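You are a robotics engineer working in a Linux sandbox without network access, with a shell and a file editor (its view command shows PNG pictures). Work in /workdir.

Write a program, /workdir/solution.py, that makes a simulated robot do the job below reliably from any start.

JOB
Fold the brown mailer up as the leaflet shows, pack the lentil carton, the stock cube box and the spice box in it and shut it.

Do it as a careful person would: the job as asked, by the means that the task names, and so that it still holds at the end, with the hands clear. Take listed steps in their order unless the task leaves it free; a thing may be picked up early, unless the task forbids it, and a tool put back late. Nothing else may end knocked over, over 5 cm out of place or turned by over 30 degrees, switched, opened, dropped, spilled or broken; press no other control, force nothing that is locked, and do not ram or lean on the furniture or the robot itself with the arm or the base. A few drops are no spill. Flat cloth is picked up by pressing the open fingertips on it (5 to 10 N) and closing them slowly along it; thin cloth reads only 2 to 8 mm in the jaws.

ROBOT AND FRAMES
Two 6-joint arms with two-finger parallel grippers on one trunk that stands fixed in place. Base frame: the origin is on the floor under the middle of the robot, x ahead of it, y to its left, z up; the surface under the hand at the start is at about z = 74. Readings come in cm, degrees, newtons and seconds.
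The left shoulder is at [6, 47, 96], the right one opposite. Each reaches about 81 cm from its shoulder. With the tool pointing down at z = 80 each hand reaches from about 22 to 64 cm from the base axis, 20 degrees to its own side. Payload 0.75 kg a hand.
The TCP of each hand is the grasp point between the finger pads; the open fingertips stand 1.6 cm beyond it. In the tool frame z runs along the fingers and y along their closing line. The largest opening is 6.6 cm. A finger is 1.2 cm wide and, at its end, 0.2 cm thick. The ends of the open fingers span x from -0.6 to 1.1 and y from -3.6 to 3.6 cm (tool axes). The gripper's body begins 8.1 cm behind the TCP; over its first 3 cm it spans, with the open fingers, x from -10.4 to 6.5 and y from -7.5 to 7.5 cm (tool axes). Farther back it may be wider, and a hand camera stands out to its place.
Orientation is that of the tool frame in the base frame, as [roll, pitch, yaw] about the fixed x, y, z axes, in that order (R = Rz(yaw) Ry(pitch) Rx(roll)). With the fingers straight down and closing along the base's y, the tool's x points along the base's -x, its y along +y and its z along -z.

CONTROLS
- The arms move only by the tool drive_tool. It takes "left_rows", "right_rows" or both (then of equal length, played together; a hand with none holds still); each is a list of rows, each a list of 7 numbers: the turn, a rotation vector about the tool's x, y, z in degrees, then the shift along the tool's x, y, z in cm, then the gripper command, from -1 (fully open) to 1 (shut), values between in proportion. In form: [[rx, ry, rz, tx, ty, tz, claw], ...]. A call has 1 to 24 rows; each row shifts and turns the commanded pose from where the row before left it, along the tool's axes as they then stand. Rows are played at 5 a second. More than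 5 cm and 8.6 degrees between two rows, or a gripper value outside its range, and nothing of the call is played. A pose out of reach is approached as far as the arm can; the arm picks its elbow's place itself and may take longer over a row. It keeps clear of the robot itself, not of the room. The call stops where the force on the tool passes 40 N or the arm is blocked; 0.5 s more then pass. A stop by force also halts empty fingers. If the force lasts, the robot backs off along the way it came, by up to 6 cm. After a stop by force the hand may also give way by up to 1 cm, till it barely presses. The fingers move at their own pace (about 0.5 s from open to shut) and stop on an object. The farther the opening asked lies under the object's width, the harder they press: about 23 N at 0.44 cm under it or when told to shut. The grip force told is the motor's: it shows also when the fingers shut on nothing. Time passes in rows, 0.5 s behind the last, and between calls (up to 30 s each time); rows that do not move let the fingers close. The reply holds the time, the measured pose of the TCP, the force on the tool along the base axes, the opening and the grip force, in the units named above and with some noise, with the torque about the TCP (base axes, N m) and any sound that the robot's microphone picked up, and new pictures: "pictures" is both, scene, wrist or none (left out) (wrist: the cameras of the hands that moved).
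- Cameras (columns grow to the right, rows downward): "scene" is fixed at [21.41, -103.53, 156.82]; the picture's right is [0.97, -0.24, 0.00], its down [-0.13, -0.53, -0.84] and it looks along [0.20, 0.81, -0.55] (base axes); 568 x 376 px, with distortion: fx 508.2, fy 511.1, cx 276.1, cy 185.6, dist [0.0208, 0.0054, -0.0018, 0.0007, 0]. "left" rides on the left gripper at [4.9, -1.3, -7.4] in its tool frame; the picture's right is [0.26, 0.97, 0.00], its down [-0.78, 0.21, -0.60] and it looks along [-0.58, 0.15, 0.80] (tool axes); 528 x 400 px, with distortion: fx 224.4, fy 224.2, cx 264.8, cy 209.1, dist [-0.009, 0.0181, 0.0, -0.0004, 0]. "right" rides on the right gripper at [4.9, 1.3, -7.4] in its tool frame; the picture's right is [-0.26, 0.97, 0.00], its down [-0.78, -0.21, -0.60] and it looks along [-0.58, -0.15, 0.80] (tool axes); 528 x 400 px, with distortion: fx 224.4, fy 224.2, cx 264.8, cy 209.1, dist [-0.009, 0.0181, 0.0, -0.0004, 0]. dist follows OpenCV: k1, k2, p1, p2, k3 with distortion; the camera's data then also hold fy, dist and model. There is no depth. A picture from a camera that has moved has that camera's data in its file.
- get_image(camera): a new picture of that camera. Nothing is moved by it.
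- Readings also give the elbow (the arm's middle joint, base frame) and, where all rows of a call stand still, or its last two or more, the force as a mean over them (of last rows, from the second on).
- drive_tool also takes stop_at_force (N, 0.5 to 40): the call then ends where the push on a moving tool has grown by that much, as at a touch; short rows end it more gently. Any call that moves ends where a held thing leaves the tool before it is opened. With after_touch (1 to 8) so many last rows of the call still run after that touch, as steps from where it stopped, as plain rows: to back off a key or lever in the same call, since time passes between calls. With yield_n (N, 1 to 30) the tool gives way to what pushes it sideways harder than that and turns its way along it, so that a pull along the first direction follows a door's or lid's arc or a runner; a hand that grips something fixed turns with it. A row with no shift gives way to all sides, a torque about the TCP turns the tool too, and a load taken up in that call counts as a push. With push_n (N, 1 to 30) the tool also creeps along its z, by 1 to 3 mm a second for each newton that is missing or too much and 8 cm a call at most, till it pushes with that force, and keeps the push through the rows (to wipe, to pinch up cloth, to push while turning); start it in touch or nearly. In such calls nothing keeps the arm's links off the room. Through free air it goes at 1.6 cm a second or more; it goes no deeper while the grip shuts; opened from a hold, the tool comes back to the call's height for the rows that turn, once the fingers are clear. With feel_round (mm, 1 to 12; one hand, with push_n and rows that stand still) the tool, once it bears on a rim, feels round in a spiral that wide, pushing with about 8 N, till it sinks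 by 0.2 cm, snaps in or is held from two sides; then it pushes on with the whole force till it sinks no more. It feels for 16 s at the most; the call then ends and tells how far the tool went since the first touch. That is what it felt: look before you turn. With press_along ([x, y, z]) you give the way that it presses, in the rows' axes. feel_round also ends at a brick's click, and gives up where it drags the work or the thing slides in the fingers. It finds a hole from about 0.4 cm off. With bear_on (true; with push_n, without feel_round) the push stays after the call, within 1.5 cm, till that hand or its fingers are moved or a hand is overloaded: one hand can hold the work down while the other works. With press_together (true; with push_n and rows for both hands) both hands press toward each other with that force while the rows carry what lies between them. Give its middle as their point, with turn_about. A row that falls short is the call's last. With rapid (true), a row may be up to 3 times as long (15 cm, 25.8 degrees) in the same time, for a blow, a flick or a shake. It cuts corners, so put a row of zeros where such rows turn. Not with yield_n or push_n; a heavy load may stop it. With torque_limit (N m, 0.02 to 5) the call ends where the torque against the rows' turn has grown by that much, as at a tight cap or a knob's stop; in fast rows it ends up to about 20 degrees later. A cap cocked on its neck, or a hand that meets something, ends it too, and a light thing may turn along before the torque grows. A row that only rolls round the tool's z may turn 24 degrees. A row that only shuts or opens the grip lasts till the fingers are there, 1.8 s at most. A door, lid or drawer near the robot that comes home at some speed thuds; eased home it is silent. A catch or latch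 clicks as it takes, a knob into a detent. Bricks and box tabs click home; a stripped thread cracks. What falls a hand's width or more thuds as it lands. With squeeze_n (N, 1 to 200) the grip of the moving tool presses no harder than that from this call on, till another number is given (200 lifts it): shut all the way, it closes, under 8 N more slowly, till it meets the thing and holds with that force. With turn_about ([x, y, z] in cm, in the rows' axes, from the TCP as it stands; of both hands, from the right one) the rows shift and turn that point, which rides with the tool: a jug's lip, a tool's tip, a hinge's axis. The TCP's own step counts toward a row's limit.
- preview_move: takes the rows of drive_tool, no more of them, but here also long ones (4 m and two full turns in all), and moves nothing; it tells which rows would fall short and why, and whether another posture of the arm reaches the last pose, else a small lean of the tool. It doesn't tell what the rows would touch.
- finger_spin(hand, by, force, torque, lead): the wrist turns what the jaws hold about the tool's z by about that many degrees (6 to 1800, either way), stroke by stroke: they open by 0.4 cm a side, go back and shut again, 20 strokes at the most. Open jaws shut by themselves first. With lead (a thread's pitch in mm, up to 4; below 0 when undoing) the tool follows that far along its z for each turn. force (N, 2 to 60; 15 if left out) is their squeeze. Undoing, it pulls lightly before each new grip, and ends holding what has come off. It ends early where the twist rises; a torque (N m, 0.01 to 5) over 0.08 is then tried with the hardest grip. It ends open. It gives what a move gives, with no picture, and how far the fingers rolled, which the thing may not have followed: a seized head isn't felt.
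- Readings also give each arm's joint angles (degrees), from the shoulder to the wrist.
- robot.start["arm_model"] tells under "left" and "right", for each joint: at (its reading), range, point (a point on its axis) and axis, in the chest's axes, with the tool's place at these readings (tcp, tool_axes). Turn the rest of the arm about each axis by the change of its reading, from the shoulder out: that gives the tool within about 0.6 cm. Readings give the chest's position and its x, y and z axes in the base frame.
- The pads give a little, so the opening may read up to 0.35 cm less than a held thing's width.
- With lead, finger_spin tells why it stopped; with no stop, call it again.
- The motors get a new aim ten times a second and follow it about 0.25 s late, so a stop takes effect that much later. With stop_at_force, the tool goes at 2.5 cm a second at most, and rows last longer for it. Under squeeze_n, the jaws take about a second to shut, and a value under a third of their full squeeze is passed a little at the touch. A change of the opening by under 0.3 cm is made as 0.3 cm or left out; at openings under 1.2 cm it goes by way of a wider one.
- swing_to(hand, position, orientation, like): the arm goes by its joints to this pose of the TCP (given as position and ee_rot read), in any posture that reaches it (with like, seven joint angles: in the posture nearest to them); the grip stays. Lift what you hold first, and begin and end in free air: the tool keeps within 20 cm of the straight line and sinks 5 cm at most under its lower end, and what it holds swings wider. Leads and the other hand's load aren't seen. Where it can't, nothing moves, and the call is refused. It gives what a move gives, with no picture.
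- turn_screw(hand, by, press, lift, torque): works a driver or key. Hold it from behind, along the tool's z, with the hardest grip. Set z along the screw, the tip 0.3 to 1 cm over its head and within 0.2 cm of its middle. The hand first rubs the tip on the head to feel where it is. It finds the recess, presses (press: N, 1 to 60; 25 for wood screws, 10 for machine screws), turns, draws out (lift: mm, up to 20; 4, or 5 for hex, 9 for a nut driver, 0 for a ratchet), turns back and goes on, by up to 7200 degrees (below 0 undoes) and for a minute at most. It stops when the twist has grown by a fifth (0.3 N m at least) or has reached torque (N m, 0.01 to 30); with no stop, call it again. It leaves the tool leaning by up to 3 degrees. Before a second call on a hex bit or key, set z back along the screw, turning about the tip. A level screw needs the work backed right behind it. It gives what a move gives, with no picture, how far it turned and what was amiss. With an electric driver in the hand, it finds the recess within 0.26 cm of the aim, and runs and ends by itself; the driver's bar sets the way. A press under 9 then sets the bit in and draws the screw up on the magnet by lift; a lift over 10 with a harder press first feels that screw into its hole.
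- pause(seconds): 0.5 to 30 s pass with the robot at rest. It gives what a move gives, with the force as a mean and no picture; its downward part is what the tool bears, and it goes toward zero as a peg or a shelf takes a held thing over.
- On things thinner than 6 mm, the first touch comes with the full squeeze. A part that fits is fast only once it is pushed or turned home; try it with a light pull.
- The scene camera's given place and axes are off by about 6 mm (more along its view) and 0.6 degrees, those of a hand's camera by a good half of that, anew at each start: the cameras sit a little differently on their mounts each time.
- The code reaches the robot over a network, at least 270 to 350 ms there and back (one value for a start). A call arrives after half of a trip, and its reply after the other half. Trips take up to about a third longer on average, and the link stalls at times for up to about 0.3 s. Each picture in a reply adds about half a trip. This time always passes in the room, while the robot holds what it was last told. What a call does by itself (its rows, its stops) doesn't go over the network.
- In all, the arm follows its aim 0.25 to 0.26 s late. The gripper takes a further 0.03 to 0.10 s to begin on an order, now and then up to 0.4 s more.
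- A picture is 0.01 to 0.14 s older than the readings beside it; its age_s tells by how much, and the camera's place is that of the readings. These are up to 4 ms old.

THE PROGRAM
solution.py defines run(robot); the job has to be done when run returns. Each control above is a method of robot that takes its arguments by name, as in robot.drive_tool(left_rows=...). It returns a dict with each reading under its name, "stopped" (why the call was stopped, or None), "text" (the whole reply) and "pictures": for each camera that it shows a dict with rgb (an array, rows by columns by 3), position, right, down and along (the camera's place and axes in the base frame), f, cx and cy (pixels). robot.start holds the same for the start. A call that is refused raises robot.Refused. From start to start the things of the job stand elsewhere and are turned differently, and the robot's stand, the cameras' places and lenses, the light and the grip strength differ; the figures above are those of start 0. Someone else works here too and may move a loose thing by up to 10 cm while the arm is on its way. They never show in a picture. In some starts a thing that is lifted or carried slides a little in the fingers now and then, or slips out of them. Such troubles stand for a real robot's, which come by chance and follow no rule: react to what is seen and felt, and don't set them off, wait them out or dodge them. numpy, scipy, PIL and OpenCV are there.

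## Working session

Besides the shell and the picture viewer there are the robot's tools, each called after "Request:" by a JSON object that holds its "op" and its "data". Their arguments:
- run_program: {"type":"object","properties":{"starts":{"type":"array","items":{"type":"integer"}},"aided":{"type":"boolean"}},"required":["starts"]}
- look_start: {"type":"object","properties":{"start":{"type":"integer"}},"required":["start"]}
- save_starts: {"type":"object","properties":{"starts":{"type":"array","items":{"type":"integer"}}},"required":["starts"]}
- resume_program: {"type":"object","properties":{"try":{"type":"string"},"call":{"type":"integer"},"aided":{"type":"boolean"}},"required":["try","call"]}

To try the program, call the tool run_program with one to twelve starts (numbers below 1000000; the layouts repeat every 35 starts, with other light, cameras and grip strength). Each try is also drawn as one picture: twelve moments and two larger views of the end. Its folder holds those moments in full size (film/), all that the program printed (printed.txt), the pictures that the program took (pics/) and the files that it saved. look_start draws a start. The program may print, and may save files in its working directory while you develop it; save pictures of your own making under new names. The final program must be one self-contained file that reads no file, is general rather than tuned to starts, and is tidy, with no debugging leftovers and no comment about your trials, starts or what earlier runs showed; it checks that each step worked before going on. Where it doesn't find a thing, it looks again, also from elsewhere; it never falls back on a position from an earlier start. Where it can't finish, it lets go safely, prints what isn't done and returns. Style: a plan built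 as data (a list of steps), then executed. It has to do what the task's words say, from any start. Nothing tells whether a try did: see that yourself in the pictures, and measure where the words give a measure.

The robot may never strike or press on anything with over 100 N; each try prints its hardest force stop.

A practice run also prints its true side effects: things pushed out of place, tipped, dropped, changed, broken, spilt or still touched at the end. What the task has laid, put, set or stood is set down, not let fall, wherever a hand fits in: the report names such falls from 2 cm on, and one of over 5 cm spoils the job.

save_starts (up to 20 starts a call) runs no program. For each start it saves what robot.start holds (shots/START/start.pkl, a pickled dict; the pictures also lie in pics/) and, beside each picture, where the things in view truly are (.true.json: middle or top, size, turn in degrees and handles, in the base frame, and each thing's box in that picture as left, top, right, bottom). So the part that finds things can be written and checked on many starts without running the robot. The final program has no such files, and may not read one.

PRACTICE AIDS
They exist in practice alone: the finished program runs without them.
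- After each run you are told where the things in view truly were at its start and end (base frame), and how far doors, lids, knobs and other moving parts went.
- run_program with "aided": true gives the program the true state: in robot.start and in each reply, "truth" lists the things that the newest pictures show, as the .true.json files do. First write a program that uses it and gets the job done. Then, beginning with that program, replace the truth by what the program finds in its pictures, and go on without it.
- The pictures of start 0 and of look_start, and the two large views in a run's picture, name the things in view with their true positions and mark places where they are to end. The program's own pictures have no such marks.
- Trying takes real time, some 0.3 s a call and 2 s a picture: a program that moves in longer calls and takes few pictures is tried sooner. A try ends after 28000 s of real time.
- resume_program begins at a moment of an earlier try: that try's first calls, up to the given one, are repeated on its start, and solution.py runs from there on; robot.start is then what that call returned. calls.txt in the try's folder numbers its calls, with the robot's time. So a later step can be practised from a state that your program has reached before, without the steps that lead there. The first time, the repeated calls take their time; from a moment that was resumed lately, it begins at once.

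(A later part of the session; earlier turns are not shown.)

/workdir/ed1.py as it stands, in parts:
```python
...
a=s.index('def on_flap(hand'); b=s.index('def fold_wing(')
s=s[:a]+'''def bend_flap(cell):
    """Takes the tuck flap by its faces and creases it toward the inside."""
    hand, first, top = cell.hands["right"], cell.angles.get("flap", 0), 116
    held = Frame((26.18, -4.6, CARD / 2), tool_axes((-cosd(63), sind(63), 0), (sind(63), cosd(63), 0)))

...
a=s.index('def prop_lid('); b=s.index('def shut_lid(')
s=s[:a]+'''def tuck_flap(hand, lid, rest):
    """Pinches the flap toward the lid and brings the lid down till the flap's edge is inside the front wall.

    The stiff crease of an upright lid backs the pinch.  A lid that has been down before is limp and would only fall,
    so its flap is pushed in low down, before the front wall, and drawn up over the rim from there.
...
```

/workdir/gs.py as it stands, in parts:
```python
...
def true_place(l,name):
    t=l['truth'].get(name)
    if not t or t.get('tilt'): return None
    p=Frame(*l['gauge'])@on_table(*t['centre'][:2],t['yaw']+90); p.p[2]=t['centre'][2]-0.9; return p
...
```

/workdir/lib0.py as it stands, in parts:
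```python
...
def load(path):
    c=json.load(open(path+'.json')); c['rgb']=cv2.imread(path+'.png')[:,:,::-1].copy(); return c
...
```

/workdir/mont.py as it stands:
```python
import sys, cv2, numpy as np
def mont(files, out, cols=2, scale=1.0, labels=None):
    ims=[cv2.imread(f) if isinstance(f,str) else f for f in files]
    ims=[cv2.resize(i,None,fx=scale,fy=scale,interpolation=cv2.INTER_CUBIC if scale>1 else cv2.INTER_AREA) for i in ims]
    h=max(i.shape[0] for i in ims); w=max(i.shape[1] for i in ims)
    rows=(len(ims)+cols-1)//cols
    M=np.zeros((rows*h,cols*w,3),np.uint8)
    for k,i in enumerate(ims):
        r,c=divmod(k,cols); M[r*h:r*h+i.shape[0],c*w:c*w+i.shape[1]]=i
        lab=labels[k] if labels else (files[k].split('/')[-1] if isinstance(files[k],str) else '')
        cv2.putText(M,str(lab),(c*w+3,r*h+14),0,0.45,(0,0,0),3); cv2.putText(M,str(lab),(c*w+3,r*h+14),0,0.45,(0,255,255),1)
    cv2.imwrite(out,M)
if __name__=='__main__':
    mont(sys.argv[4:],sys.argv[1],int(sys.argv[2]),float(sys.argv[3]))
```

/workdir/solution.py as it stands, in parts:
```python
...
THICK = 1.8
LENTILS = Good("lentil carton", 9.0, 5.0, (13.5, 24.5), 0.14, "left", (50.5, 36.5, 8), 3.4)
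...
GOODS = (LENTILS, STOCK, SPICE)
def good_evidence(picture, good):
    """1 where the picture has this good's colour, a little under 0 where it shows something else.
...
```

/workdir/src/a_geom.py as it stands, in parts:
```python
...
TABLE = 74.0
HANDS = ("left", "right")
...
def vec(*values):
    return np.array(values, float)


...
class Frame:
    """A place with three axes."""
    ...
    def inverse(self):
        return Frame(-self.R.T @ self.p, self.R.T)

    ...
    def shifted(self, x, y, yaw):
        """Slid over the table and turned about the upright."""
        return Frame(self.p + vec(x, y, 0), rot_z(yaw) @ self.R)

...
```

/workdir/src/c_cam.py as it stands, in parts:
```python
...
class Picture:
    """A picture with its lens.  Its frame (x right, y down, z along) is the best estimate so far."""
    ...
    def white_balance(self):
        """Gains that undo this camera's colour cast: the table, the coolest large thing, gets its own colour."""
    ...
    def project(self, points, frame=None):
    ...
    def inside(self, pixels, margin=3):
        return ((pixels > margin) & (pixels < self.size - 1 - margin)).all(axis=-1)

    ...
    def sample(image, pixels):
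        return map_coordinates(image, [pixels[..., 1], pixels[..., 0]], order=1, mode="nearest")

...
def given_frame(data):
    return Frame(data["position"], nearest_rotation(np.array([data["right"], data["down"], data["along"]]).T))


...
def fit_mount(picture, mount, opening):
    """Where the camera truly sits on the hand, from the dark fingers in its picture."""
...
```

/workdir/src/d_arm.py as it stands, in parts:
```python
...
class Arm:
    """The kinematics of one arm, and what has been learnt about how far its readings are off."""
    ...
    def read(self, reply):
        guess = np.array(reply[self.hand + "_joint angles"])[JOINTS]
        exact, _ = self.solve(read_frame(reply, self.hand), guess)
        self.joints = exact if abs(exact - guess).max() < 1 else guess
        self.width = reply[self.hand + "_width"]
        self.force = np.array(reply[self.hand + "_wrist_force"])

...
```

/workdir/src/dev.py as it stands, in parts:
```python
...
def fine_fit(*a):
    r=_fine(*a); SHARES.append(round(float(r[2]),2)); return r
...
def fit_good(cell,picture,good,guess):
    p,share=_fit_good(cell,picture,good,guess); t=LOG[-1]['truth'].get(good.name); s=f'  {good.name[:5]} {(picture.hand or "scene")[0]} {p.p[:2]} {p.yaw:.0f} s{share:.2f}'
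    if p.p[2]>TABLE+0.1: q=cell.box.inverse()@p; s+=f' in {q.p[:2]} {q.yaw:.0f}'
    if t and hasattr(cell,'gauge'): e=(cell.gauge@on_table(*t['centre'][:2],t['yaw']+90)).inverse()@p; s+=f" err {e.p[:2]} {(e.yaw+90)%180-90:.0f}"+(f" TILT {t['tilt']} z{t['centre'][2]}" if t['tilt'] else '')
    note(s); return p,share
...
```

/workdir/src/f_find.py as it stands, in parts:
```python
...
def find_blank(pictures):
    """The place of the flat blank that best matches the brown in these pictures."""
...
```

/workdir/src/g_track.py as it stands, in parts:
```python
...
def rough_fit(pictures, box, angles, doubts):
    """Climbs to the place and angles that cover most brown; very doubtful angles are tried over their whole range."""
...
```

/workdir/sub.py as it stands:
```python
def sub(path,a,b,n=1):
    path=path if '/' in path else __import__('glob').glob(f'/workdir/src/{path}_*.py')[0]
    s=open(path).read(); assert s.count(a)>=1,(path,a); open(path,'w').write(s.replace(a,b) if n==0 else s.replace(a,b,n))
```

```bash
cd /workdir && sed -n '/^20 pack/,$p' runs/077_start127/dev.txt | cut -c1-200; for s in runs/077_*; do echo "$s: $(awk '/^[0-9]+ [a-z]/{st=$1} /^  try/{n[st]++} /FAILED|refused|STOP/&&!/held thing/{print "   ["st"] " substr($0,1,150)} END{for(k in n) if(n[k]>1) printf "%s x%d; ",k,n[k]}' $s/dev.txt)"; done
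```

```text
20 pack the lentil carton #429
  try
  lenti s [50.5 36.8] 9 s0.53 err [0.3 0.2] 1
  lenti l [50.3 36.5] 8 s0.60 err [ 0.1 -0. ] -0
  lenti l [50.1 36.7] 8 s0.61 err [-0.1  0.2] 0
  lenti l [50.1 36.6] 8 s0.60 err [-0.1  0.1] 1
  lenti r [37.2  6.7] 79 s0.10 in [-2.   5.4] 81 err [-2.6  1.9] 80
  lenti r [39.7  5. ] -1 s0.39 in [0.6 3.8] 1 err [-0.   0.2] 0
  inside q[0.91, 0.98] err [-0.2 -0.1] 0.1 le 1.2..6.4
21 pack the stock cube box #458
  try
  stock s [56.5 27.9] 1 s0.61 err [ 0.5 -0. ] -7
  stock l [55.9 28.1] 8 s0.60 err [-0.1  0.2] 0
  stock l [56. 28.] 8 s0.62 err [0.  0.1] -0
  lenti r [26.4 11.3] -30 s-0.00 in [-12.9   9.7] -28 err [-13.4   6.3] -29
  stock r [38.8 -2.6] -2 s0.62 in [-0.1 -3.8] -0 err [-0.1 -0.1] 0
  lenti r [39.7  5.1] -2 s0.39 in [0.6 3.9] 0 err [-0.1  0.4] -0
  stock r [38.9 -2.5] -1 s0.66 in [-0.1 -3.7] 0 err [-0.1  0. ] 1
  inside q[0.86, 0.96] err [-0.2 -0.1] 0.3 le 1.4..6.4 st -6.0..-1.4
22 make room between them #488
  try
  lenti r [36.   8.3] -67 s0.07 in [-3.3  6.9] -65 err [-4.   2.1] -65
  stock r [38.7 -4.3] -3 s0.59 in [-0.2 -5.6] -1 err [-0.1 -0. ] -1
  lenti r [39.9  6.6] -1 s0.20 in [0.7 5.4] 1 err [0.  0.6] 2
  stock r [38.7 -4.3] -2 s0.68 in [-0.2 -5.5] -0 err [-0.  0.] 0
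  inside q[0.9, 0.96] err [-0.2 -0.1] 0.3 le 1.4..6.4 st -7.8..-3.2
  try
  lenti r [39.9  6.4] -1 s0.18 in [0.6 5.1] 1 err [0.  0.4] 1
  stock r [38.7 -4.3] -2 s0.60 in [-0.2 -5.6] -0 err [-0.  -0.1] 0
  lenti r [39.8  6.4] -0 s0.42 in [0.6 5.2] 1 err [-0.   0.4] 2
  stock r [38.7 -4.3] -2 s0.68 in [-0.2 -5.6] -0 err [-0.  -0.1] 0
  inside q[0.91, 0.97] err [-0.2 -0.1] 0.3 le 2.6..7.8 st -7.8..-3.3
23 pack the spice box #538
  try
  spice s [ 58.5 -22.5] 0 s0.69 err [0.1 0. ] 1
  spice r [ 58.4 -22.6] 0 s0.62 err [ 0.  -0.1] 2
  spice r [ 58.5 -22.5] -1 s0.60 err [0.1 0. ] 0
  lenti r [36.2  8.8] -62 s0.07 in [-3.1  7.4] -61 err [-4.1  1.9] -57
  stock r [38.7 -4.8] -3 s0.51 in [-0.2 -6.1] -1 err [-0.1 -0. ] -0
  spice r [39.4  0.8] -1 s0.57 in [ 0.3 -0.6] 1 err [-0.1 -0.1] 1
  lenti r [40.1  7.3] -4 s0.19 in [0.9 6. ] -2 err [-0.   0.7] 1
  stock r [38.8 -4.7] -2 s0.72 in [-0.1 -6. ] -0 err [-0.1  0. ] 0
  spice r [39.3  1. ] -2 s0.66 in [ 0.3 -0.3] -0 err [-0.1  0.2] -1
  inside q[0.91, 0.98] err [-0.2 -0.2] 0.2 le 2.6..7.7 st -8.3..-3.8 sp -2.5..2.0
  try
  spice r [39.3  0.7] -0 s0.58 in [ 0.3 -0.6] 1 err [-0.2 -0.1] 1
  spice r [39.3  0.7] -2 s0.55 in [ 0.3 -0.6] -0 err [-0.1 -0.1] -1
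  lenti r [29.8 -8.1] 25 s-0.00 in [-9.1 -9.9] 27 err [ -9.1 -15.8] 30
  stock r [38.9 -5.2] -1 s0.57 in [-0.1 -6.6] 1 err [-0.2 -0. ] -0
  spice r [39.5  0.7] -1 s0.60 in [ 0.4 -0.8] 0 err [-0.2 -0.1] -0
  lenti r [35.1  7.9] -5 s0.17 in [-4.3  6.3] -3 err [-5.3  0.6] 0
  stock r [38.9 -5.1] -1 s0.63 in [-0.1 -6.5] 1 err [-0.1  0.1] 0
  spice r [39.6  0.8] -1 s0.64 in [ 0.5 -0.6] 0 err [-0.1  0. ] -0
  inside q[0.91, 0.95] err [-0.2 -0.1] 0.0 le 2.4..7.6 st -8.8..-4.2 sp -2.9..1.7
  try
  spice r [39.6  0.6] -1 s0.59 in [ 0.4 -0.8] 1 err [-0.2 -0.1] 0
  spice r [39.5  0.5] -1 s0.57 in [ 0.3 -0.9] 1 err [-0.2 -0.2] -0
  lenti r [36.3  9. ] -59 s0.16 in [-3.2  7.4] -57 err [-4.2  1.9] -54
  stock r [39.  -5.2] -2 s0.55 in [-0.  -6.6] 0 err [-0.1 -0. ] -1
  spice r [39.5  0.5] -3 s0.63 in [ 0.3 -0.9] -1 err [-0.1 -0. ] -1
  lenti r [49.  -9.6] -63 s0.00 in [ 10.1 -10.7] -61 err [ 10.1 -15.5] -58
  stock r [39.  -5.1] -1 s0.63 in [-0.1 -6.5] 0 err [-0.1  0.1] -0
  spice r [39.5  0.5] -1 s0.63 in [ 0.3 -0.9] 0 err [-0.1 -0. ] 1
  inside q[0.91, 0.99] err [-0.2 -0.1] 0.1 le 2.4..7.6 st -8.8..-4.2 sp -3.1..1.4
  try
  spice r [39.5  0.5] -1 s0.60 in [ 0.3 -0.9] 1 err [-0.1 -0.1] 1
  spice r [39.5  0.6] -2 s0.59 in [ 0.3 -0.8] -0 err [-0.1  0.1] 0
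  lenti r [36.4  9. ] -62 s0.11 in [-3.1  7.4] -60 err [-4.   1.8] -57
  stock r [39.  -5.1] -2 s0.53 in [-0.1 -6.6] 0 err [-0.1  0.1] -1
  spice r [39.4  0.6] -2 s0.60 in [ 0.1 -0.9] -0 err [-0.1  0.1] -0
  lenti r [35.1  8.1] -8 s0.05 in [-4.4  6.5] -7 err [-5.3  0.8] -3
  stock r [39.  -5.1] -1 s0.63 in [-0.1 -6.5] 0 err [-0.1  0.1] -0
  spice r [39.3  0.5] -1 s0.62 in [ 0.1 -0.9] 1 err [-0.1 -0. ] 1
  inside q[0.93, 0.98] err [-0.2 -0.1] 0.1 le 2.4..7.6 st -8.8..-4.2 sp -3.2..1.4
FAILED at 23 pack the spice box: it does not look right
runs/077_start122: 10 x2; 20 x2; 24 x2; 
runs/077_start123: 10 x2; 
runs/077_start124: 10 x2; 24 x2; 
runs/077_start125: 10 x2; 24 x2; 29 x2; 
runs/077_start126: 10 x2; 
runs/077_start127:    [23] FAILED at 23 pack the spice box: it does not look right
10 x2; 22 x2; 23 x4; 
runs/077_start128:    [3]   FAILED: the spice box is no longer where it was
3 x2; 20 x2; 
runs/077_start129: 10 x2; 24 x2; 29 x2; 
runs/077_start130: 24 x2; 
runs/077_start131:    [15]     refused swing_to it found no way there; nothing moved
   [15]     refused swing_to it found no way there; nothing moved
4 x2; 10 x2; 24 x2; 
runs/077_start132: 10 x2; 
runs/077_start133:    [2]   FAILED: the stock cube box is no longer where it was
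4 x2; 10 x2; 
```

```bash
cd /workdir && cat view.py | head -40; cat gs.py | head -40; cat mkset.py
```

```text
# view.py run [tagprefix[:cam]...] : montage of logged pictures; -o draws the estimated model
import sys,pickle,glob,numpy as np,cv2
from mont import mont
from dry import *
args=[a for a in sys.argv[1:] if a[0]!='-']
d=sorted(glob.glob("runs/*"))[-1] if args[0]=="last" else glob.glob("runs/%03d_start%s"%(int(args[0].split(".")[0]),args[0].split(".")[1] if "." in args[0] else "*"))[0]
L=pickle.load(open(d+'/log.pkl','rb')); sel=args[1:]; ims=[];labs=[]
def match(s,l):
    if s[0]=='#': a,_,b=s[1:].partition('-'); return int(a)<=l['n']<=int(b or a)
    t,_,c=s.partition(':'); return (l['tag']==t or not t.isdigit() and l['tag'].startswith(t)) and l['cam'].startswith(c)
L=[l for l in L if not sel or any(match(s,l) for s in sel)]
W=420 if len(L)>4 else 640
if len(L)>12: W=320
for l in L:
    rgb=cv2.imdecode(l['data']['rgb'],1); pic=Picture({**l['data'],'rgb':rgb},Frame(*l['frame'])); im=np.ascontiguousarray(rgb[...,::-1]); o=np.zeros(2); S=W/528
    box=Frame(*l['result'][:2]) if 'result' in l else Frame(*l['box']) if l['box'] else on_table(35,0,0)
    if l['cam']=='scene' and '-f' not in sys.argv:
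        r=int(pic.focal[0]*26/np.linalg.norm(pic.frame.p-box.p)); c=pic.project(box.out((2,0,7))).astype(int); o=np.maximum(c-(r,int(r*0.757)),0); im=im[o[1]:o[1]+int(2*r*0.757),o[0]:o[0]+2*r]; S=W/(2*r)
    im=cv2.resize(im,None,fx=S,fy=S,interpolation=cv2.INTER_CUBIC); im=(255*(im/255.)**0.75).astype(np.uint8)
    if '-o' in sys.argv:
        for rim in np.split(pic.project(mailer_rims(box,l['result'][2] if 'result' in l else l['angles'])),RIM_ENDS): cv2.polylines(im,[((rim-o+0.5)*S).astype(np.int32)],True,(255,0,0),1)
    can=np.zeros((int(W*0.757),W,3),np.uint8); h,w=min(im.shape[0],can.shape[0]),min(im.shape[1],W); can[:h,:w]=im[:h,:w]
    ims.append(can); labs.append(f"{l['tag']}:{l['cam'][0]} #{l['n']}")
mont(ims,'v/a.png',1290//W,1.0,labs); print(d,len(ims))
from dry import *
import cv2,json
def pic_of(l):
    rgb=cv2.imdecode(l['data']['rgb'],1); return Picture({**l['data'],'rgb':rgb},Frame(*l['frame']),None if l['cam']=='scene' else l['cam'])
def true_place(l,name):
    t=l['truth'].get(name)
    if not t or t.get('tilt'): return None
    p=Frame(*l['gauge'])@on_table(*t['centre'][:2],t['yaw']+90); p.p[2]=t['centre'][2]-0.9; return p
def table_colour(pic):
    pixels = np.stack(np.meshgrid(np.arange(4, pic.size[0], 5), np.arange(4, pic.size[1], 5)), axis=-1).astype(int)
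    spots = pic.on_level(pixels, TABLE); rgb=pic.rgb[pixels[...,1],pixels[...,0]]; w=pic.warmth[pixels[...,1],pixels[...,0]]
    use=(abs(spots[..., 0] - 41) < 23) & (abs(spots[..., 1]) < 34)&(rgb.mean(-1)>105)
    t=use&(abs(w-pic.cool)<0.05); c=use&(abs(w-pic.warm)<0.05)
    return [np.median(rgb[m],0) if m.sum()>25 else np.full(3,np.nan) for m in (t,c)]
def dataset(per_start=1):
    S=pickle.load(open('goodset.pkl','rb')); seen={}
    for d,first,keep in sorted(S,key=lambda s:-len(s[2])):
        s=int(d.split('start')[1])
        seen[s]=seen.get(s,0)+1
        if seen[s]>per_start: continue
        st=pickle.load(open(f'shots/{s}/start.pkl','rb'))['pictures']; bal={c:Picture(x,given_frame(x)).white_balance() for c,x in st.items()}
        last=None
        for l in keep:
            key=(l['cam'],np.round(l['frame'][0]).tobytes(),tuple(np.round(t['centre'][0]) for n,t in l['truth'].items() if n in [g.name for g in GOODS]))
            if key in seen: continue
            seen[key]=1
            rgb=cv2.imdecode(l['data']['rgb'],1)
            yield d[5:],l,Picture({**l['data'],'rgb':rgb},Frame(*l['frame']),None if l['cam']=='scene' else l['cam'],None,bal[l['cam']])
# dataset of pictures used for goods: one pickle with few pictures per run
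import glob,pickle,sys
out=[]
for d in sorted(glob.glob('runs/0[67]*_start*')):
    if int(d[5:8])<65: continue
    try: L=pickle.load(open(d+'/log.pkl','rb'))
    except Exception as e: continue
    first=[l for l in L if l['by']=='survey' or l['tag']=='0']
    keep=[l for l in L if l['by'] in('find_good','take_good','look_inside') and l['gauge'] is not None and l['truth']]
    if keep and first: out.append((d,first,keep)); print(d,len(first),len(keep),end='; ')
pickle.dump(out,open('goodset.pkl','wb'))
```

```bash
cd /workdir && cat > t35.py <<'EOF'
import pickle,sys,glob,numpy as np,cv2
G={'__name__':'sol'}; exec(''.join(open(f).read() for f in sorted(glob.glob('src/[a-z]_*.py'))),G); globals().update({k:v for k,v in G.items() if not k.startswith('__')})
r=sys.argv[1]; L=pickle.load(open(f'runs/{r}/log.pkl','rb'))
ims=[]
for l in L:
    if l['by']=='look_inside' and l['tag'] in sys.argv[2:]:
        ims.append(cv2.imdecode(l['data']['rgb'],1)[:,:,::-1])
ims=ims[:6]
while len(ims)%3: ims.append(ims[0]*0)
cv2.imwrite('v/a.png',np.vstack([np.hstack(ims[i:i+3]) for i in range(0,len(ims),3)]))
EOF
python3 t35.py 077_start127 20 21 23
```

```text
(no output)
```

View /workdir/v/a.png

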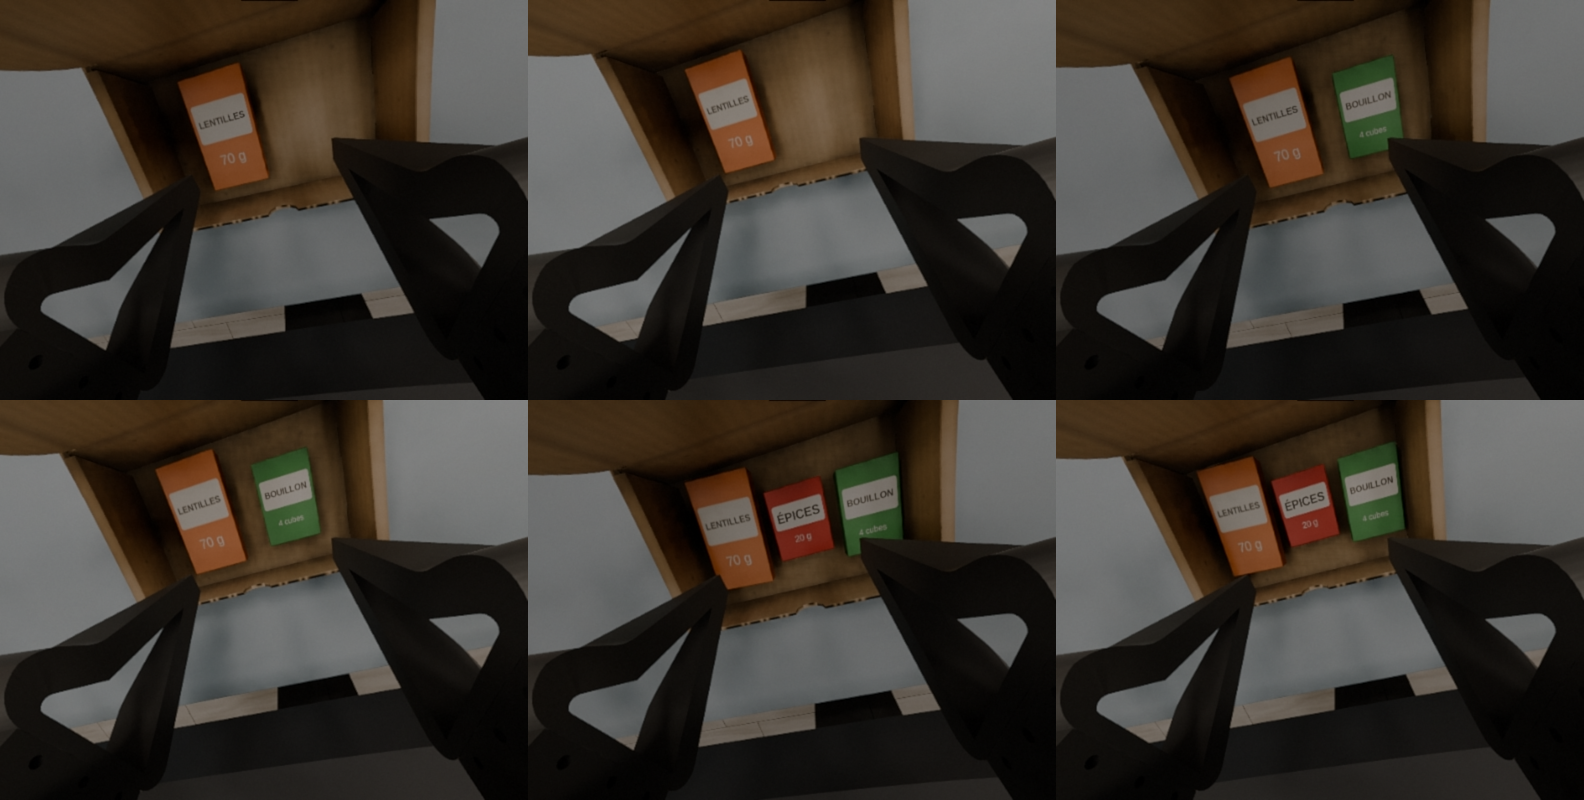

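```bash
cd /workdir && cat > mkset2.py <<'EOF'
# goods pictures of all recent runs with each camera's balance
import glob,pickle,sys,numpy as np,cv2
from dry import *
out=[]; seen=set()
for d in sorted(glob.glob('runs/0[6789]*_start*'),reverse=True):
    if int(d[5:8])<65: continue
    s=int(d.split('start')[1])
    try: L=pickle.load(open(d+'/log.pkl','rb'))
    except Exception as e: continue
    first={}
    for l in L:
        if l['tag']=='0': first.setdefault(l['cam'],l)
    keep=[l for l in L if l['by'] in('find_good','take_good','look_inside') and l['gauge'] is not None and l['truth']]
    if len(first)<3 or not any(l['by']=='look_inside' for l in keep) or s in seen: continue
    seen.add(s)
    bal={c:Picture({**l['data'],'rgb':cv2.imdecode(l['data']['rgb'],1)},given_frame(l['data'])).white_balance() for c,l in first.items()}
    out.append((d,bal,keep,first)); print(s,len(keep),end='; ')
pickle.dump(out,open('goodset2.pkl','wb'))
EOF
python3 mkset2.py; ls -la goodset2.pkl; nproc; free -g | head -2
```

```text
133 27; 132 28; 131 30; 130 31; 129 27; 128 37; 127 44; 126 29; 125 30; 124 27; 123 26; 122 33; 121 26; 120 29; 119 32; 118 29; 117 29; 116 27; 115 33; 114 30; 113 31; 112 31; 107 29; 106 28; 111 27; 110 26; 109 31; 108 31; 105 28; 104 30; 103 38; 102 30; 101 29; 100 29; 33 28; 32 27; 30 28; 29 31; 28 31; 27 28; 26 26; 23 30; 22 27; 21 36; 19 29; 13 37; 9 31; 6 27; 25 28; 24 31; 15 26; 11 28; 34 27; 20 33; 18 32; 17 31; 16 28; 10 26; 8 36; 4 29; 3 29; 0 29; 7 28; 31 35; 2 28; 12 29; 1 29; 5 30; 14 30; -rw-r--r-- 1 agent agent 673271201 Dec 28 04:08 goodset2.pkl
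2
               total        used        free      shared  buff/cache   available
Mem:               3           0           1           0           2           3
```

```bash
cd /workdir && cat > t36.py <<'EOF'
# colour statistics of the lentil carton's face and of the card, per start and camera
from gs import *
S=pickle.load(open('goodset2.pkl','rb'))
rows=[]
for d,bal,keep,first in S:
    for by in ('look_inside','take_good','find_good'):
        ls=[l for l in keep if l['by']==by and LENTILS.name in l['truth'] and (by!='take_good' or l['cam']=='left') and (by!='find_good' or l['cam']=='scene')]
        for l in (ls[:1]+ls[-1:]):
            pic=Picture({**l['data'],'rgb':cv2.imdecode(l['data']['rgb'],1)},Frame(*l['frame']),None if l['cam']=='scene' else l['cam'],None,bal[l['cam']])
            p=true_place(l,LENTILS.name)
            if p is None: continue
            pts=np.array([(x,y,THICK) for x in (-3.8,-3.4,-3,3,3.4,3.8) for y in np.linspace(-1.9,1.9,7)])
            px=pic.project(p.out(pts)); ok=pic.inside(px)&(pic.sample(pic.free,px)>.99)
            if ok.sum()<10: continue
            px=px[ok]; rgb=np.array([np.median(pic.sample(pic.rgb[...,k],px)) for k in range(3)]); hue=np.median(pic.sample(pic.hue,px)); sat=np.median(pic.sample(pic.saturation,px))
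            bright=np.percentile(pic.grey[::4,::4],90)
            rows.append((d[5:],by,rgb,hue,sat,bright,np.mean(pic.sample(good_evidence(pic,LENTILS),px))))
pickle.dump(rows,open('rows36.pkl','wb'))
for by in ('look_inside','take_good','find_good'):
    R=[r for r in rows if r[1]==by]; print(by,len(R))
    for r in sorted(R,key=lambda r:r[2][0]-r[2][1])[:14]: print('  ',r[0],r[2].round(),'rg',round(r[2][0]-r[2][1]),'hue %.1f sat %.2f bright %.0f ev %.2f'%r[3:])
    print('  bright',np.percentile([r[5] for r in R],[0,5,50,95,100]),'hue',np.percentile([r[3] for r in R],[0,5,50,95,100]),'rg/bright',(100*np.percentile([(r[2][0]-r[2][1])/r[5] for r in R],[0,5,50,95,100])),'ev',100*np.percentile([r[6] for r in R],[0,2,5,50]))
EOF
python3 t36.py
```

```text
look_inside 132
   077_start127 [102.  56.  28.] rg 46 hue 23.6 sat 0.73 bright 110 ev 0.10
   077_start127 [107.  59.  28.] rg 48 hue 24.2 sat 0.73 bright 107 ev 0.51
   070_start18 [120.  56.  12.] rg 64 hue 25.5 sat 0.91 bright 135 ev 0.95
   071_start11 [127.  62.  19.] rg 65 hue 25.5 sat 0.86 bright 149 ev 0.93
   066_start2 [150.  83.  39.] rg 67 hue 23.8 sat 0.73 bright 156 ev 0.99
   070_start18 [129.  62.  12.] rg 67 hue 26.0 sat 0.91 bright 140 ev 1.00
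   068_start8 [196. 128.  88.] rg 68 hue 21.6 sat 0.55 bright 190 ev 1.00
   065_start14 [198. 129.  89.] rg 69 hue 22.1 sat 0.55 bright 187 ev 1.00
   071_start24 [164.  95.  52.] rg 69 hue 23.0 sat 0.68 bright 163 ev 1.00
   076_start115 [141.  70.  26.] rg 71 hue 24.1 sat 0.82 bright 140 ev 1.00
   076_start113 [206. 134.  94.] rg 72 hue 21.4 sat 0.53 bright 204 ev 1.00
   071_start15 [154.  82.  31.] rg 72 hue 25.0 sat 0.79 bright 162 ev 1.00
   076_start114 [163.  91.  40.] rg 72 hue 24.2 sat 0.75 bright 166 ev 1.00
   065_start14 [206. 134.  93.] rg 73 hue 21.8 sat 0.54 bright 191 ev 0.98
  bright [107.3 153.7 185.  214.  228.3] hue [21.4 22.6 24.1 26.3 27.2] rg/bright [35.1 40.2 44.4 48.4 50.6] ev [ 10.5  66.5  78.1 100. ]
take_good 71
   066_start7 [149. 116.  76.] rg 32 hue 32.6 sat 0.49 bright 207 ev -0.25
   076_start118 [230. 186. 168.] rg 44 hue 17.7 sat 0.27 bright 202 ev 1.00
   065_start14 [219. 174. 153.] rg 45 hue 18.7 sat 0.31 bright 202 ev 0.99
   073_start26 [230. 183. 164.] rg 47 hue 17.9 sat 0.28 bright 197 ev 1.00
   075_start111 [181. 133. 109.] rg 47 hue 20.1 sat 0.39 bright 154 ev 1.00
   070_start34 [242. 194. 173.] rg 48 hue 18.6 sat 0.29 bright 209 ev 0.93
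   068_start8 [252. 202. 178.] rg 50 hue 20.2 sat 0.29 bright 230 ev 1.00
   071_start6 [202. 152. 129.] rg 50 hue 19.2 sat 0.36 bright 174 ev 1.00
   075_start102 [201. 151. 128.] rg 50 hue 18.8 sat 0.36 bright 173 ev 1.00
   065_start5 [206. 155. 130.] rg 51 hue 19.1 sat 0.37 bright 178 ev 1.00
   076_start113 [253. 201. 174.] rg 52 hue 20.2 sat 0.30 bright 228 ev 1.00
   077_start127 [236. 184. 160.] rg 52 hue 18.3 sat 0.32 bright 203 ev 1.00
   073_start21 [226. 174. 144.] rg 52 hue 22.3 sat 0.36 bright 198 ev 1.00
   070_start10 [231. 178. 155.] rg 52 hue 18.4 sat 0.33 bright 194 ev 1.00
  bright [153.9 166.  193.7 224.8 229.7] hue [17.7 18.4 20.4 23.1 32.6] rg/bright [15.5 22.5 32.5 40.7 49.9] ev [-25.   87.7  98.9 100. ]
find_good 120
   073_start21 [124. 120. 115.] rg 5 hue 29.0 sat 0.10 bright 200 ev 0.03
   073_start28 [48. 43. 34.] rg 5 hue 32.0 sat 0.32 bright 194 ev -0.21
   070_start10 [118. 112.  99.] rg 6 hue 29.2 sat 0.19 bright 186 ev 0.01
   077_start129 [124. 118. 105.] rg 7 hue 28.4 sat 0.23 bright 203 ev 0.12
   065_start14 [33. 20. 14.] rg 12 hue 25.5 sat 0.46 bright 209 ev 0.02
   075_start103 [53. 38. 27.] rg 14 hue 25.2 sat 0.55 bright 186 ev 0.16
   073_start26 [157. 135. 126.] rg 22 hue 22.9 sat 0.33 bright 216 ev 0.23
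   076_start107 [141. 109.  98.] rg 31 hue 32.0 sat 0.26 bright 205 ev 0.25
   076_start118 [187. 151. 135.] rg 37 hue 18.4 sat 0.28 bright 172 ev 0.92
   065_start5 [175. 137. 120.] rg 38 hue 18.1 sat 0.31 bright 151 ev 1.00
   076_start112 [211. 169. 152.] rg 42 hue 17.4 sat 0.28 bright 184 ev 0.98
   073_start26 [239. 194. 171.] rg 45 hue 19.0 sat 0.29 bright 216 ev 0.95
   070_start10 [215. 168. 146.] rg 47 hue 19.2 sat 0.32 bright 187 ev 1.00
   075_start109 [127.  80.  39.] rg 47 hue 33.0 sat 0.54 bright 190 ev -0.20
  bright [150.3 181.6 200.2 220.9 237.8] hue [17.4 18.8 22.1 28.4 33. ] rg/bright [ 2.4 10.1 32.8 42.  47. ] ev [-21.1   1.6  11.5  98.2]
```

```bash
cd /workdir && cat > t37.py <<'EOF'
from gs import *
S=pickle.load(open('goodset2.pkl','rb'))
P={}
for d,bal,keep,first in S:
    for c,l in first.items():
        g=cv2.imdecode(l['data']['rgb'],1).mean(2); P.setdefault('first '+c,[]).append((np.percentile(g,90),g.mean(),d[5:]))
    for l in keep:
        g=cv2.imdecode(l['data']['rgb'],1).mean(2); P.setdefault(l['by']+' '+l['cam'],[]).append((np.percentile(g,90),g.mean(),d[5:]))
for k,v in P.items():
    print(k,len(v),np.percentile([x[0] for x in v],[0,2,10,50,100]),np.percentile([x[1] for x in v],[0,2,10,50,100]),sorted({x[2] for x in sorted(v)[:12]}))
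L=pickle.load(open('runs/077_start127/log.pkl','rb'))
print([(l['tag'],round(np.percentile(cv2.imdecode(l['data']['rgb'],1).mean(2),90))) for l in L if l['cam']=='right'])
print([(l['tag'],round(np.percentile(cv2.imdecode(l['data']['rgb'],1).mean(2),90))) for l in L if l['cam']=='left'])
EOF
python3 t37.py
```

```text
first left 69 [148.3 162.4 170.9 194.3 243.3] [ 99.8 110.  116.5 135.4 173.2] ['068_start3', '068_start4', '070_start18', '071_start6', '073_start27', '073_start30', '075_start101', '075_start102', '075_start111', '077_start126', '077_start128', '077_start130']
first right 69 [110.7 148.3 171.1 195.  240. ] [ 71.2  95.1 113.3 128.3 163.4] ['070_start16', '070_start18', '071_start11', '073_start13', '073_start19', '073_start29', '076_start106', '076_start107', '076_start114', '076_start115', '077_start123', '077_start127']
first scene 69 [149.3 172.9 186.  199.3 237.7] [104.7 116.6 123.8 136.4 174.2] ['065_start5', '068_start3', '070_start10', '070_start20', '071_start15', '071_start9', '073_start22', '075_start103', '076_start112', '076_start118', '076_start120', '077_start130']
find_good scene 654 [150.  171.3 186.  200.  238. ] [102.7 112.5 125.4 136.5 174. ] ['065_start5', '076_start118']
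take_good left 583 [134.7 156.3 170.1 192.7 249.3] [ 69.6 103.3 115.5 133.9 182.7] ['068_start3', '071_start6', '073_start27', '075_start111', '077_start128']
take_good right 279 [104.3 112.9 168.8 191.3 234. ] [ 38.   59.2 110.6 128.3 169.4] ['070_start18', '076_start115', '077_start127']
look_inside right 393 [103.  110.6 159.8 183.7 228.7] [ 46.1  50.3  72.9  86.8 116.8] ['077_start127']
find_good left 111 [138.  167.1 173.  192.  233. ] [ 84.1 102.9 108.8 126.5 158.9] ['068_start4', '070_start18', '071_start9', '073_start27', '075_start102', '075_start109', '077_start126', '077_start128', '077_start130']
find_good right 25 [148.3 153.5 160.9 196.  222.3] [ 92.6  94.  101.6 125.3 143.3] ['066_start2', '066_start7', '073_start13', '073_start28', '075_start100', '076_start114', '076_start115', '077_start132']
look_inside left 15 [180.3 180.5 181.7 190.  224. ] [ 86.3  86.9  88.5  91.1 114. ] ['065_start14', '065_start5', '066_start2', '066_start31', '066_start7']
[('0', 111), ('0', 116), ('0', 112), ('0', 119), ('0', 117), ('0', 115), ('0', 106), ('0', 117), ('3', 126), ('3', 104), ('4', 113), ('5', 122), ('6', 117), ('7', 113), ('8', 114), ('9', 133), ('10', 111), ('10', 119), ('11', 116), ('12', 114), ('12', 123), ('13', 121), ('14', 124), ('15', 117), ('16', 123), ('17', 128), ('18', 119), ('19', 114), ('20', 107), ('20', 120), ('21', 104), ('21', 121), ('22', 107), ('22', 115), ('22', 111), ('22', 126), ('23', 116), ('23', 117), ('23', 108), ('23', 116), ('23', 114), ('23', 105), ('23', 103), ('23', 116), ('23', 111), ('23', 111), ('23', 111), ('23', 106), ('23', 112), ('23', 110), ('23', 109), ('23', 110)]
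[('0', 198), ('0', 202), ('0', 194), ('0', 202), ('0', 200), ('0', 186), ('0', 200), ('0', 196), ('1', 203), ('1', 190), ('2', 182), ('2', 193), ('4', 210), ('5', 205), ('6', 198), ('7', 185), ('8', 194), ('9', 196), ('10', 188), ('10', 184), ('11', 187), ('12', 189), ('13', 201), ('13', 192), ('14', 207), ('15', 189), ('16', 188), ('17', 198), ('18', 212), ('19', 197), ('20', 200), ('20', 202), ('20', 188), ('21', 192), ('21', 198)]
```

```bash
cd /workdir && cat > ed5.py <<'EOF'
from sub import sub
sub('c','''TABLE_COLOUR = vec(0.96, 1, 1.02)
''','''TABLE_COLOUR = vec(0.96, 1, 1.02)
USUAL_LIGHT = 185  # the grey level that a tenth of a well exposed picture passes
''')
sub('c','''def find_steps(''','''def camera_gains(data):
    """Gains for red, green and blue that brighten a dim camera and undo its colour cast."""
    exposure = max(1.0, USUAL_LIGHT / np.percentile(np.mean(data["rgb"], axis=2), 90))
    return exposure * Picture(data, given_frame(data), gains=exposure).white_balance()


def find_steps(''')
sub('c','joints=None, balance=1.0):','joints=None, gains=1.0):')
sub('c','(np.asarray(data["rgb"]) * balance)','(np.asarray(data["rgb"]) * gains)')
sub('e','''        self.balance = {camera: Picture(data, given_frame(data)).white_balance()
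                        for camera, data in robot.start["pictures"].items()}
''','''        self.gains = {camera: camera_gains(data) for camera, data in robot.start["pictures"].items()}
''')
sub('e','balance=self.balance[camera]','gains=self.gains[camera]')
sub('e','self.balance[camera]','self.gains[camera]')
EOF
python3 ed5.py; grep -n balance src/*.py; cat > t38.py <<'EOF'
# replay the goods' fits with old and new gains, also with pictures dimmed / brightened artificially
from gs import *
import sys
S=pickle.load(open('goodset2.pkl','rb'))
class C: goods={}
def dec(l,k): return {**l['data'],'rgb':np.clip(cv2.imdecode(l['data']['rgb'],1)*k,0,255).round()}
for k,mode,stride in ((1,'old',1),(1,'new',1),(0.55,'new',4)):
    res={}
    for d,bal,keep,first in S[::stride] if stride>1 else S:
        g={c:camera_gains(dec(l,k)) for c,l in first.items()} if mode=='new' else bal
        if k==1 and max(np.abs(camera_gains(dec(l,1))/bal[c]-1).max() for c,l in first.items())<0.06: continue
        for l in keep:
            if l['by']=='find_good' or l['cam']=='left' and l['by']=='look_inside': continue
            pic=Picture(dec(l,k),Frame(*l['frame']),l['cam'],None,g[l['cam']])
            for good in GOODS:
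                p=true_place(l,good.name)
                if p is None or (l['by']=='look_inside')!=(p.p[2]>TABLE+0.15) or np.linalg.norm(p.p[:2]-pic.frame.p[:2])>11 or l['by']=='take_good' and l['cam']!=good.hand: continue
                C.goods={good:p}; q,s=fit_good(C,pic,good,p.shifted(0.5,-0.5,3)); e=p.inverse()@q
                res.setdefault((l['by'],good.name[:5]),[]).append((s,np.hypot(*e.p[:2]),d[5:]))
    print(k,mode)
    for key,v in sorted(res.items()): print('  ',key,len(v),'share',100*np.percentile([x[0] for x in v],[0,2,10,50]),'err mm',10*np.percentile([x[1] for x in v],[50,90,98,100]),min(v)[2])
EOF
time python3 t38.py
```

```text
src/c_cam.py:38:    def white_balance(self):
src/c_cam.py:104:    return exposure * Picture(data, given_frame(data), gains=exposure).white_balance()
1 old
   ('look_inside', 'lenti') 124 share [-0.1  2.2 25.3 56.1] err mm [  1.9   4.5  94.3 138.7] 077_start127
   ('look_inside', 'spice') 57 share [52.5 52.7 53.9 58.5] err mm [1.3 2.6 3.1 3.1] 073_start30
   ('look_inside', 'stock') 103 share [47.9 49.  54.9 58.1] err mm [1.8 3.  3.5 4.2] 077_start127
   ('take_good', 'lenti') 92 share [ 5.2 58.6 59.7 64. ] err mm [ 1.8  3.8  5.2 11.9] 070_start18
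   ('take_good', 'spice') 81 share [ 6.9 55.9 57.4 60.9] err mm [1.9 4.  5.4 5.9] 077_start128
   ('take_good', 'stock') 106 share [ 1.3 51.1 57.3 63.4] err mm [1.6 2.8 3.6 4.8] 077_start128
1 new
   ('look_inside', 'lenti') 124 share [49.1 50.2 52.5 56.7] err mm [1.8 2.8 4.  4.6] 077_start127
   ('look_inside', 'spice') 57 share [52.1 52.5 54.2 58.5] err mm [1.3 2.7 3.1 5. ] 073_start13
   ('look_inside', 'stock') 103 share [50.4 52.3 55.4 58.4] err mm [1.8 3.  3.5 4.2] 077_start127
   ('take_good', 'lenti') 92 share [ 5.2 58.8 60.  64.4] err mm [ 1.8  3.1  4.4 11.9] 070_start18
   ('take_good', 'spice') 81 share [ 6.9 56.9 57.8 60.7] err mm [1.9 3.8 5.4 5.9] 077_start128
   ('take_good', 'stock') 106 share [ 1.3 51.1 57.3 63.5] err mm [1.6 2.8 3.6 4.8] 077_start128
0.55 new
   ('look_inside', 'lenti') 95 share [48.1 48.9 50.5 54.9] err mm [1.9 3.1 3.6 5.1] 070_start34
   ('look_inside', 'spice') 41 share [51.1 51.5 54.2 58.1] err mm [1.9 2.6 3.1 3.1] 065_start14
   ('look_inside', 'stock') 79 share [53.  54.2 55.2 58.4] err mm [2.  2.8 3.7 4. ] 075_start105
   ('take_good', 'lenti') 72 share [57.6 58.2 59.6 67.3] err mm [2.2 3.7 4.9 5.1] 076_start113
   ('take_good', 'spice') 68 share [56.9 56.9 57.3 60.6] err mm [1.4 3.1 3.3 4. ] 073_start26
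   ('take_good', 'stock') 85 share [21.1 42.  59.2 62.5] err mm [1.9 3.3 4.4 5.8] 071_start25
real	1m40.407s
user	1m39.114s
sys	0m2.103s
```

```bash
cd /workdir && sed -i "s/((1,'old',1),(1,'new',1),(0.55,'new',4))/((1.25,'new',3),)/" t38.py && python3 t38.py; cat > t39.py <<'EOF'
# replay the tracker and the mount fit with dimmed / brightened pictures
from gs import *
import sys
def dec(l,k): return {**l['data'],'rgb':np.clip(cv2.imdecode(l['data']['rgb'],1)*k,0,255).round()}
for r,k in [('077_start127',1),('077_start122',0.55),('077_start123',1.25),('077_start124',1.3),('077_start131',1.3)]:
    L=pickle.load(open(f'runs/{r}/log.pkl','rb')); first={}
    for l in L: first.setdefault(l['cam'],l)
    g={c:camera_gains(dec(l,k)) for c,l in first.items()}
    print(r,k,{c:(round(np.percentile(dec(l,k)['rgb'].mean(2),90)),np.round(100*g[c])) for c,l in first.items()})
    pics=[Picture(dec(l,k),given_frame(l['data']),None if c=='scene' else c,None,g[c]) for c,l in first.items()]
    b=find_blank(pics); t=[l for l in L if 'result' in l][0]['result']; print('  blank',b.p[:2]-t[0][:2],round(b.yaw-Frame(*t[:2]).yaw,1),end=' ')
    for h in HANDS:
        st=pickle.load(open('shots/0/start.pkl','rb')); m=Arm(h,st).mount; l=first[h]
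        a,s=fit_mount(Picture(dec(l,k),Frame(),h,None,g[h]),m,l['tips'][h][2]); a0,s0=fit_mount(Picture(dec(l,1),Frame(),h),m,l['tips'][h][2]); print(h,'mount %.2f (%.2f)'%(s,s0),10*(a.p-a0.p),end=' ')
    print()
    groups={}
    for l in L:
        if l['by']=='look' and 'result' in l: groups.setdefault(l['result'][0].tobytes(),[]).append(l)
    out=[]
    for ls in list(groups.values())[:22:2]:
        ls=ls[-3:]; l=ls[0]; exp=l['expected']; angles={**l['angles'],**exp}; doubts={n:30 if n in exp else 4 for n in angles}
        pics=[Picture(dec(x,k),Frame(*x['frame']),None if x['cam']=='scene' else x['cam'],None,g[x['cam']]) for x in ls]
        box,f=rough_fit(pics,Frame(*l['box']),angles,doubts); box,f,s=fine_fit(pics,box,f,angles,doubts); e=Frame(*l['result'][:2]).inverse()@box
        out.append('%s:%.2f/%.1f/%.0f'%(l['tag'],s,np.hypot(*e.p[:2]),max([abs(f[n]-l['result'][2][n]) for n in exp]+[0])))
    print('  ',*out)
EOF
time python3 t39.py
```

```text
1.25 new
   ('look_inside', 'lenti') 138 share [34.2 46.  51.3 58. ] err mm [1.8 3.2 4.  4.6] 076_start118
   ('look_inside', 'spice') 62 share [46.9 48.3 52.5 57.6] err mm [1.4 2.7 3.2 5. ] 076_start118
   ('look_inside', 'stock') 112 share [50.4 52.3 55.  58.2] err mm [2.  3.1 3.6 4.2] 077_start127
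   ('take_good', 'lenti') 96 share [-7.1 -4.1 -0.9 59.2] err mm [  2.  142.4 177.  203.3] 077_start124
   ('take_good', 'spice') 86 share [28.7 48.7 55.4 60.2] err mm [1.9 3.5 5.4 5.9] 075_start103
   ('take_good', 'stock') 116 share [ 5.2 32.1 55.3 62.3] err mm [1.8 3.2 3.8 4.8] 075_start103
077_start127 1 {'left': (198, array([101., 101.,  99.])), 'right': (111, array([162., 168., 172.])), 'scene': (192, array([ 99., 100., 101.]))}
  blank [0.1 0.4] 1.0 left mount 1.00 (1.00) [0. 0. 0.] right mount 1.00 (1.00) [ 0.  0. -0.] 
   0:0.92/0.0/0 5:0.92/0.0/0 7:0.91/0.0/0 9:0.79/0.0/0 10:0.80/0.0/0 12:0.73/0.0/3 14:0.80/0.0/1 16:0.76/0.0/0 18:0.77/0.1/1
077_start122 0.55 {'left': (106, array([176., 173., 173.])), 'right': (109, array([170., 169., 170.])), 'scene': (110, array([171., 168., 167.]))}
  blank [ 0.6 -0.3] -1.3 left mount 1.00 (0.98) [-0.  0. -0.] right mount 1.00 (1.00) [-0.  0.  0.] 
   0:0.87/0.0/0 5:0.93/0.0/0 7:0.92/0.0/0 9:0.87/0.0/0 10:0.82/0.0/0 12:0.79/0.0/8 14:0.81/0.0/0 16:0.83/0.0/0 18:0.85/0.0/0 25:0.85/0.2/43 27:0.81/0.6/5
077_start123 1.25 {'left': (240, array([102., 100.,  98.])), 'right': (215, array([103.,  99.,  98.])), 'scene': (255, array([104.,  99.,  97.]))}
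  blank [1.4 1.3] -2.6 left mount 1.00 (1.00) [-0.  0. -0.] right mount 1.00 (0.98) [0. 0. 0.] 
   0:0.77/0.0/0 5:0.84/0.0/0 7:0.84/0.0/0 9:0.80/0.0/0 10:0.74/0.0/0 12:0.78/0.1/3 14:0.78/0.0/0 16:0.76/0.0/0 18:0.82/0.0/1 25:0.78/0.1/3 27:0.77/0.1/29
077_start124 1.3 {'left': (255, array([ 97., 101., 103.])), 'right': (255, array([ 98., 101., 102.])), 'scene': (251, array([ 96., 100., 104.]))}
  blank [-0.8  0.5] 0.8 left mount 0.92 (0.98) [-0.1  0.1  0.2] right mount 0.98 (0.97) [ 0. -0.  0.] 
   0:0.89/0.1/0 5:0.85/0.1/0 7:0.56/0.1/92 9:0.72/0.0/0 10:0.72/0.0/0 12:0.68/0.1/3 14:0.74/0.1/0 16:0.70/0.0/0 18:0.69/0.0/2 25:0.76/0.0/16 27:0.75/0.4/1
077_start131 1.3 {'left': (255, array([102.,  98., 100.])), 'right': (248, array([105., 100.,  96.])), 'scene': (255, array([102., 100.,  98.]))}
  blank [-1.2 -0.6] -0.4 left mount 0.98 (1.00) [-0.  0.  0.] right mount 1.00 (1.00) [0. 0. 0.] 
   0:0.93/0.0/0 4:0.91/0.0/0 6:0.89/0.0/0 8:0.89/0.0/0 10:0.85/0.0/0 11:0.86/0.0/0 13:0.88/0.0/8 15:0.88/0.0/1 17:0.80/0.0/5 19:0.90/0.1/0 26:0.79/0.0/7
real	0m24.322s
user	0m28.074s
sys	0m0.206s
```

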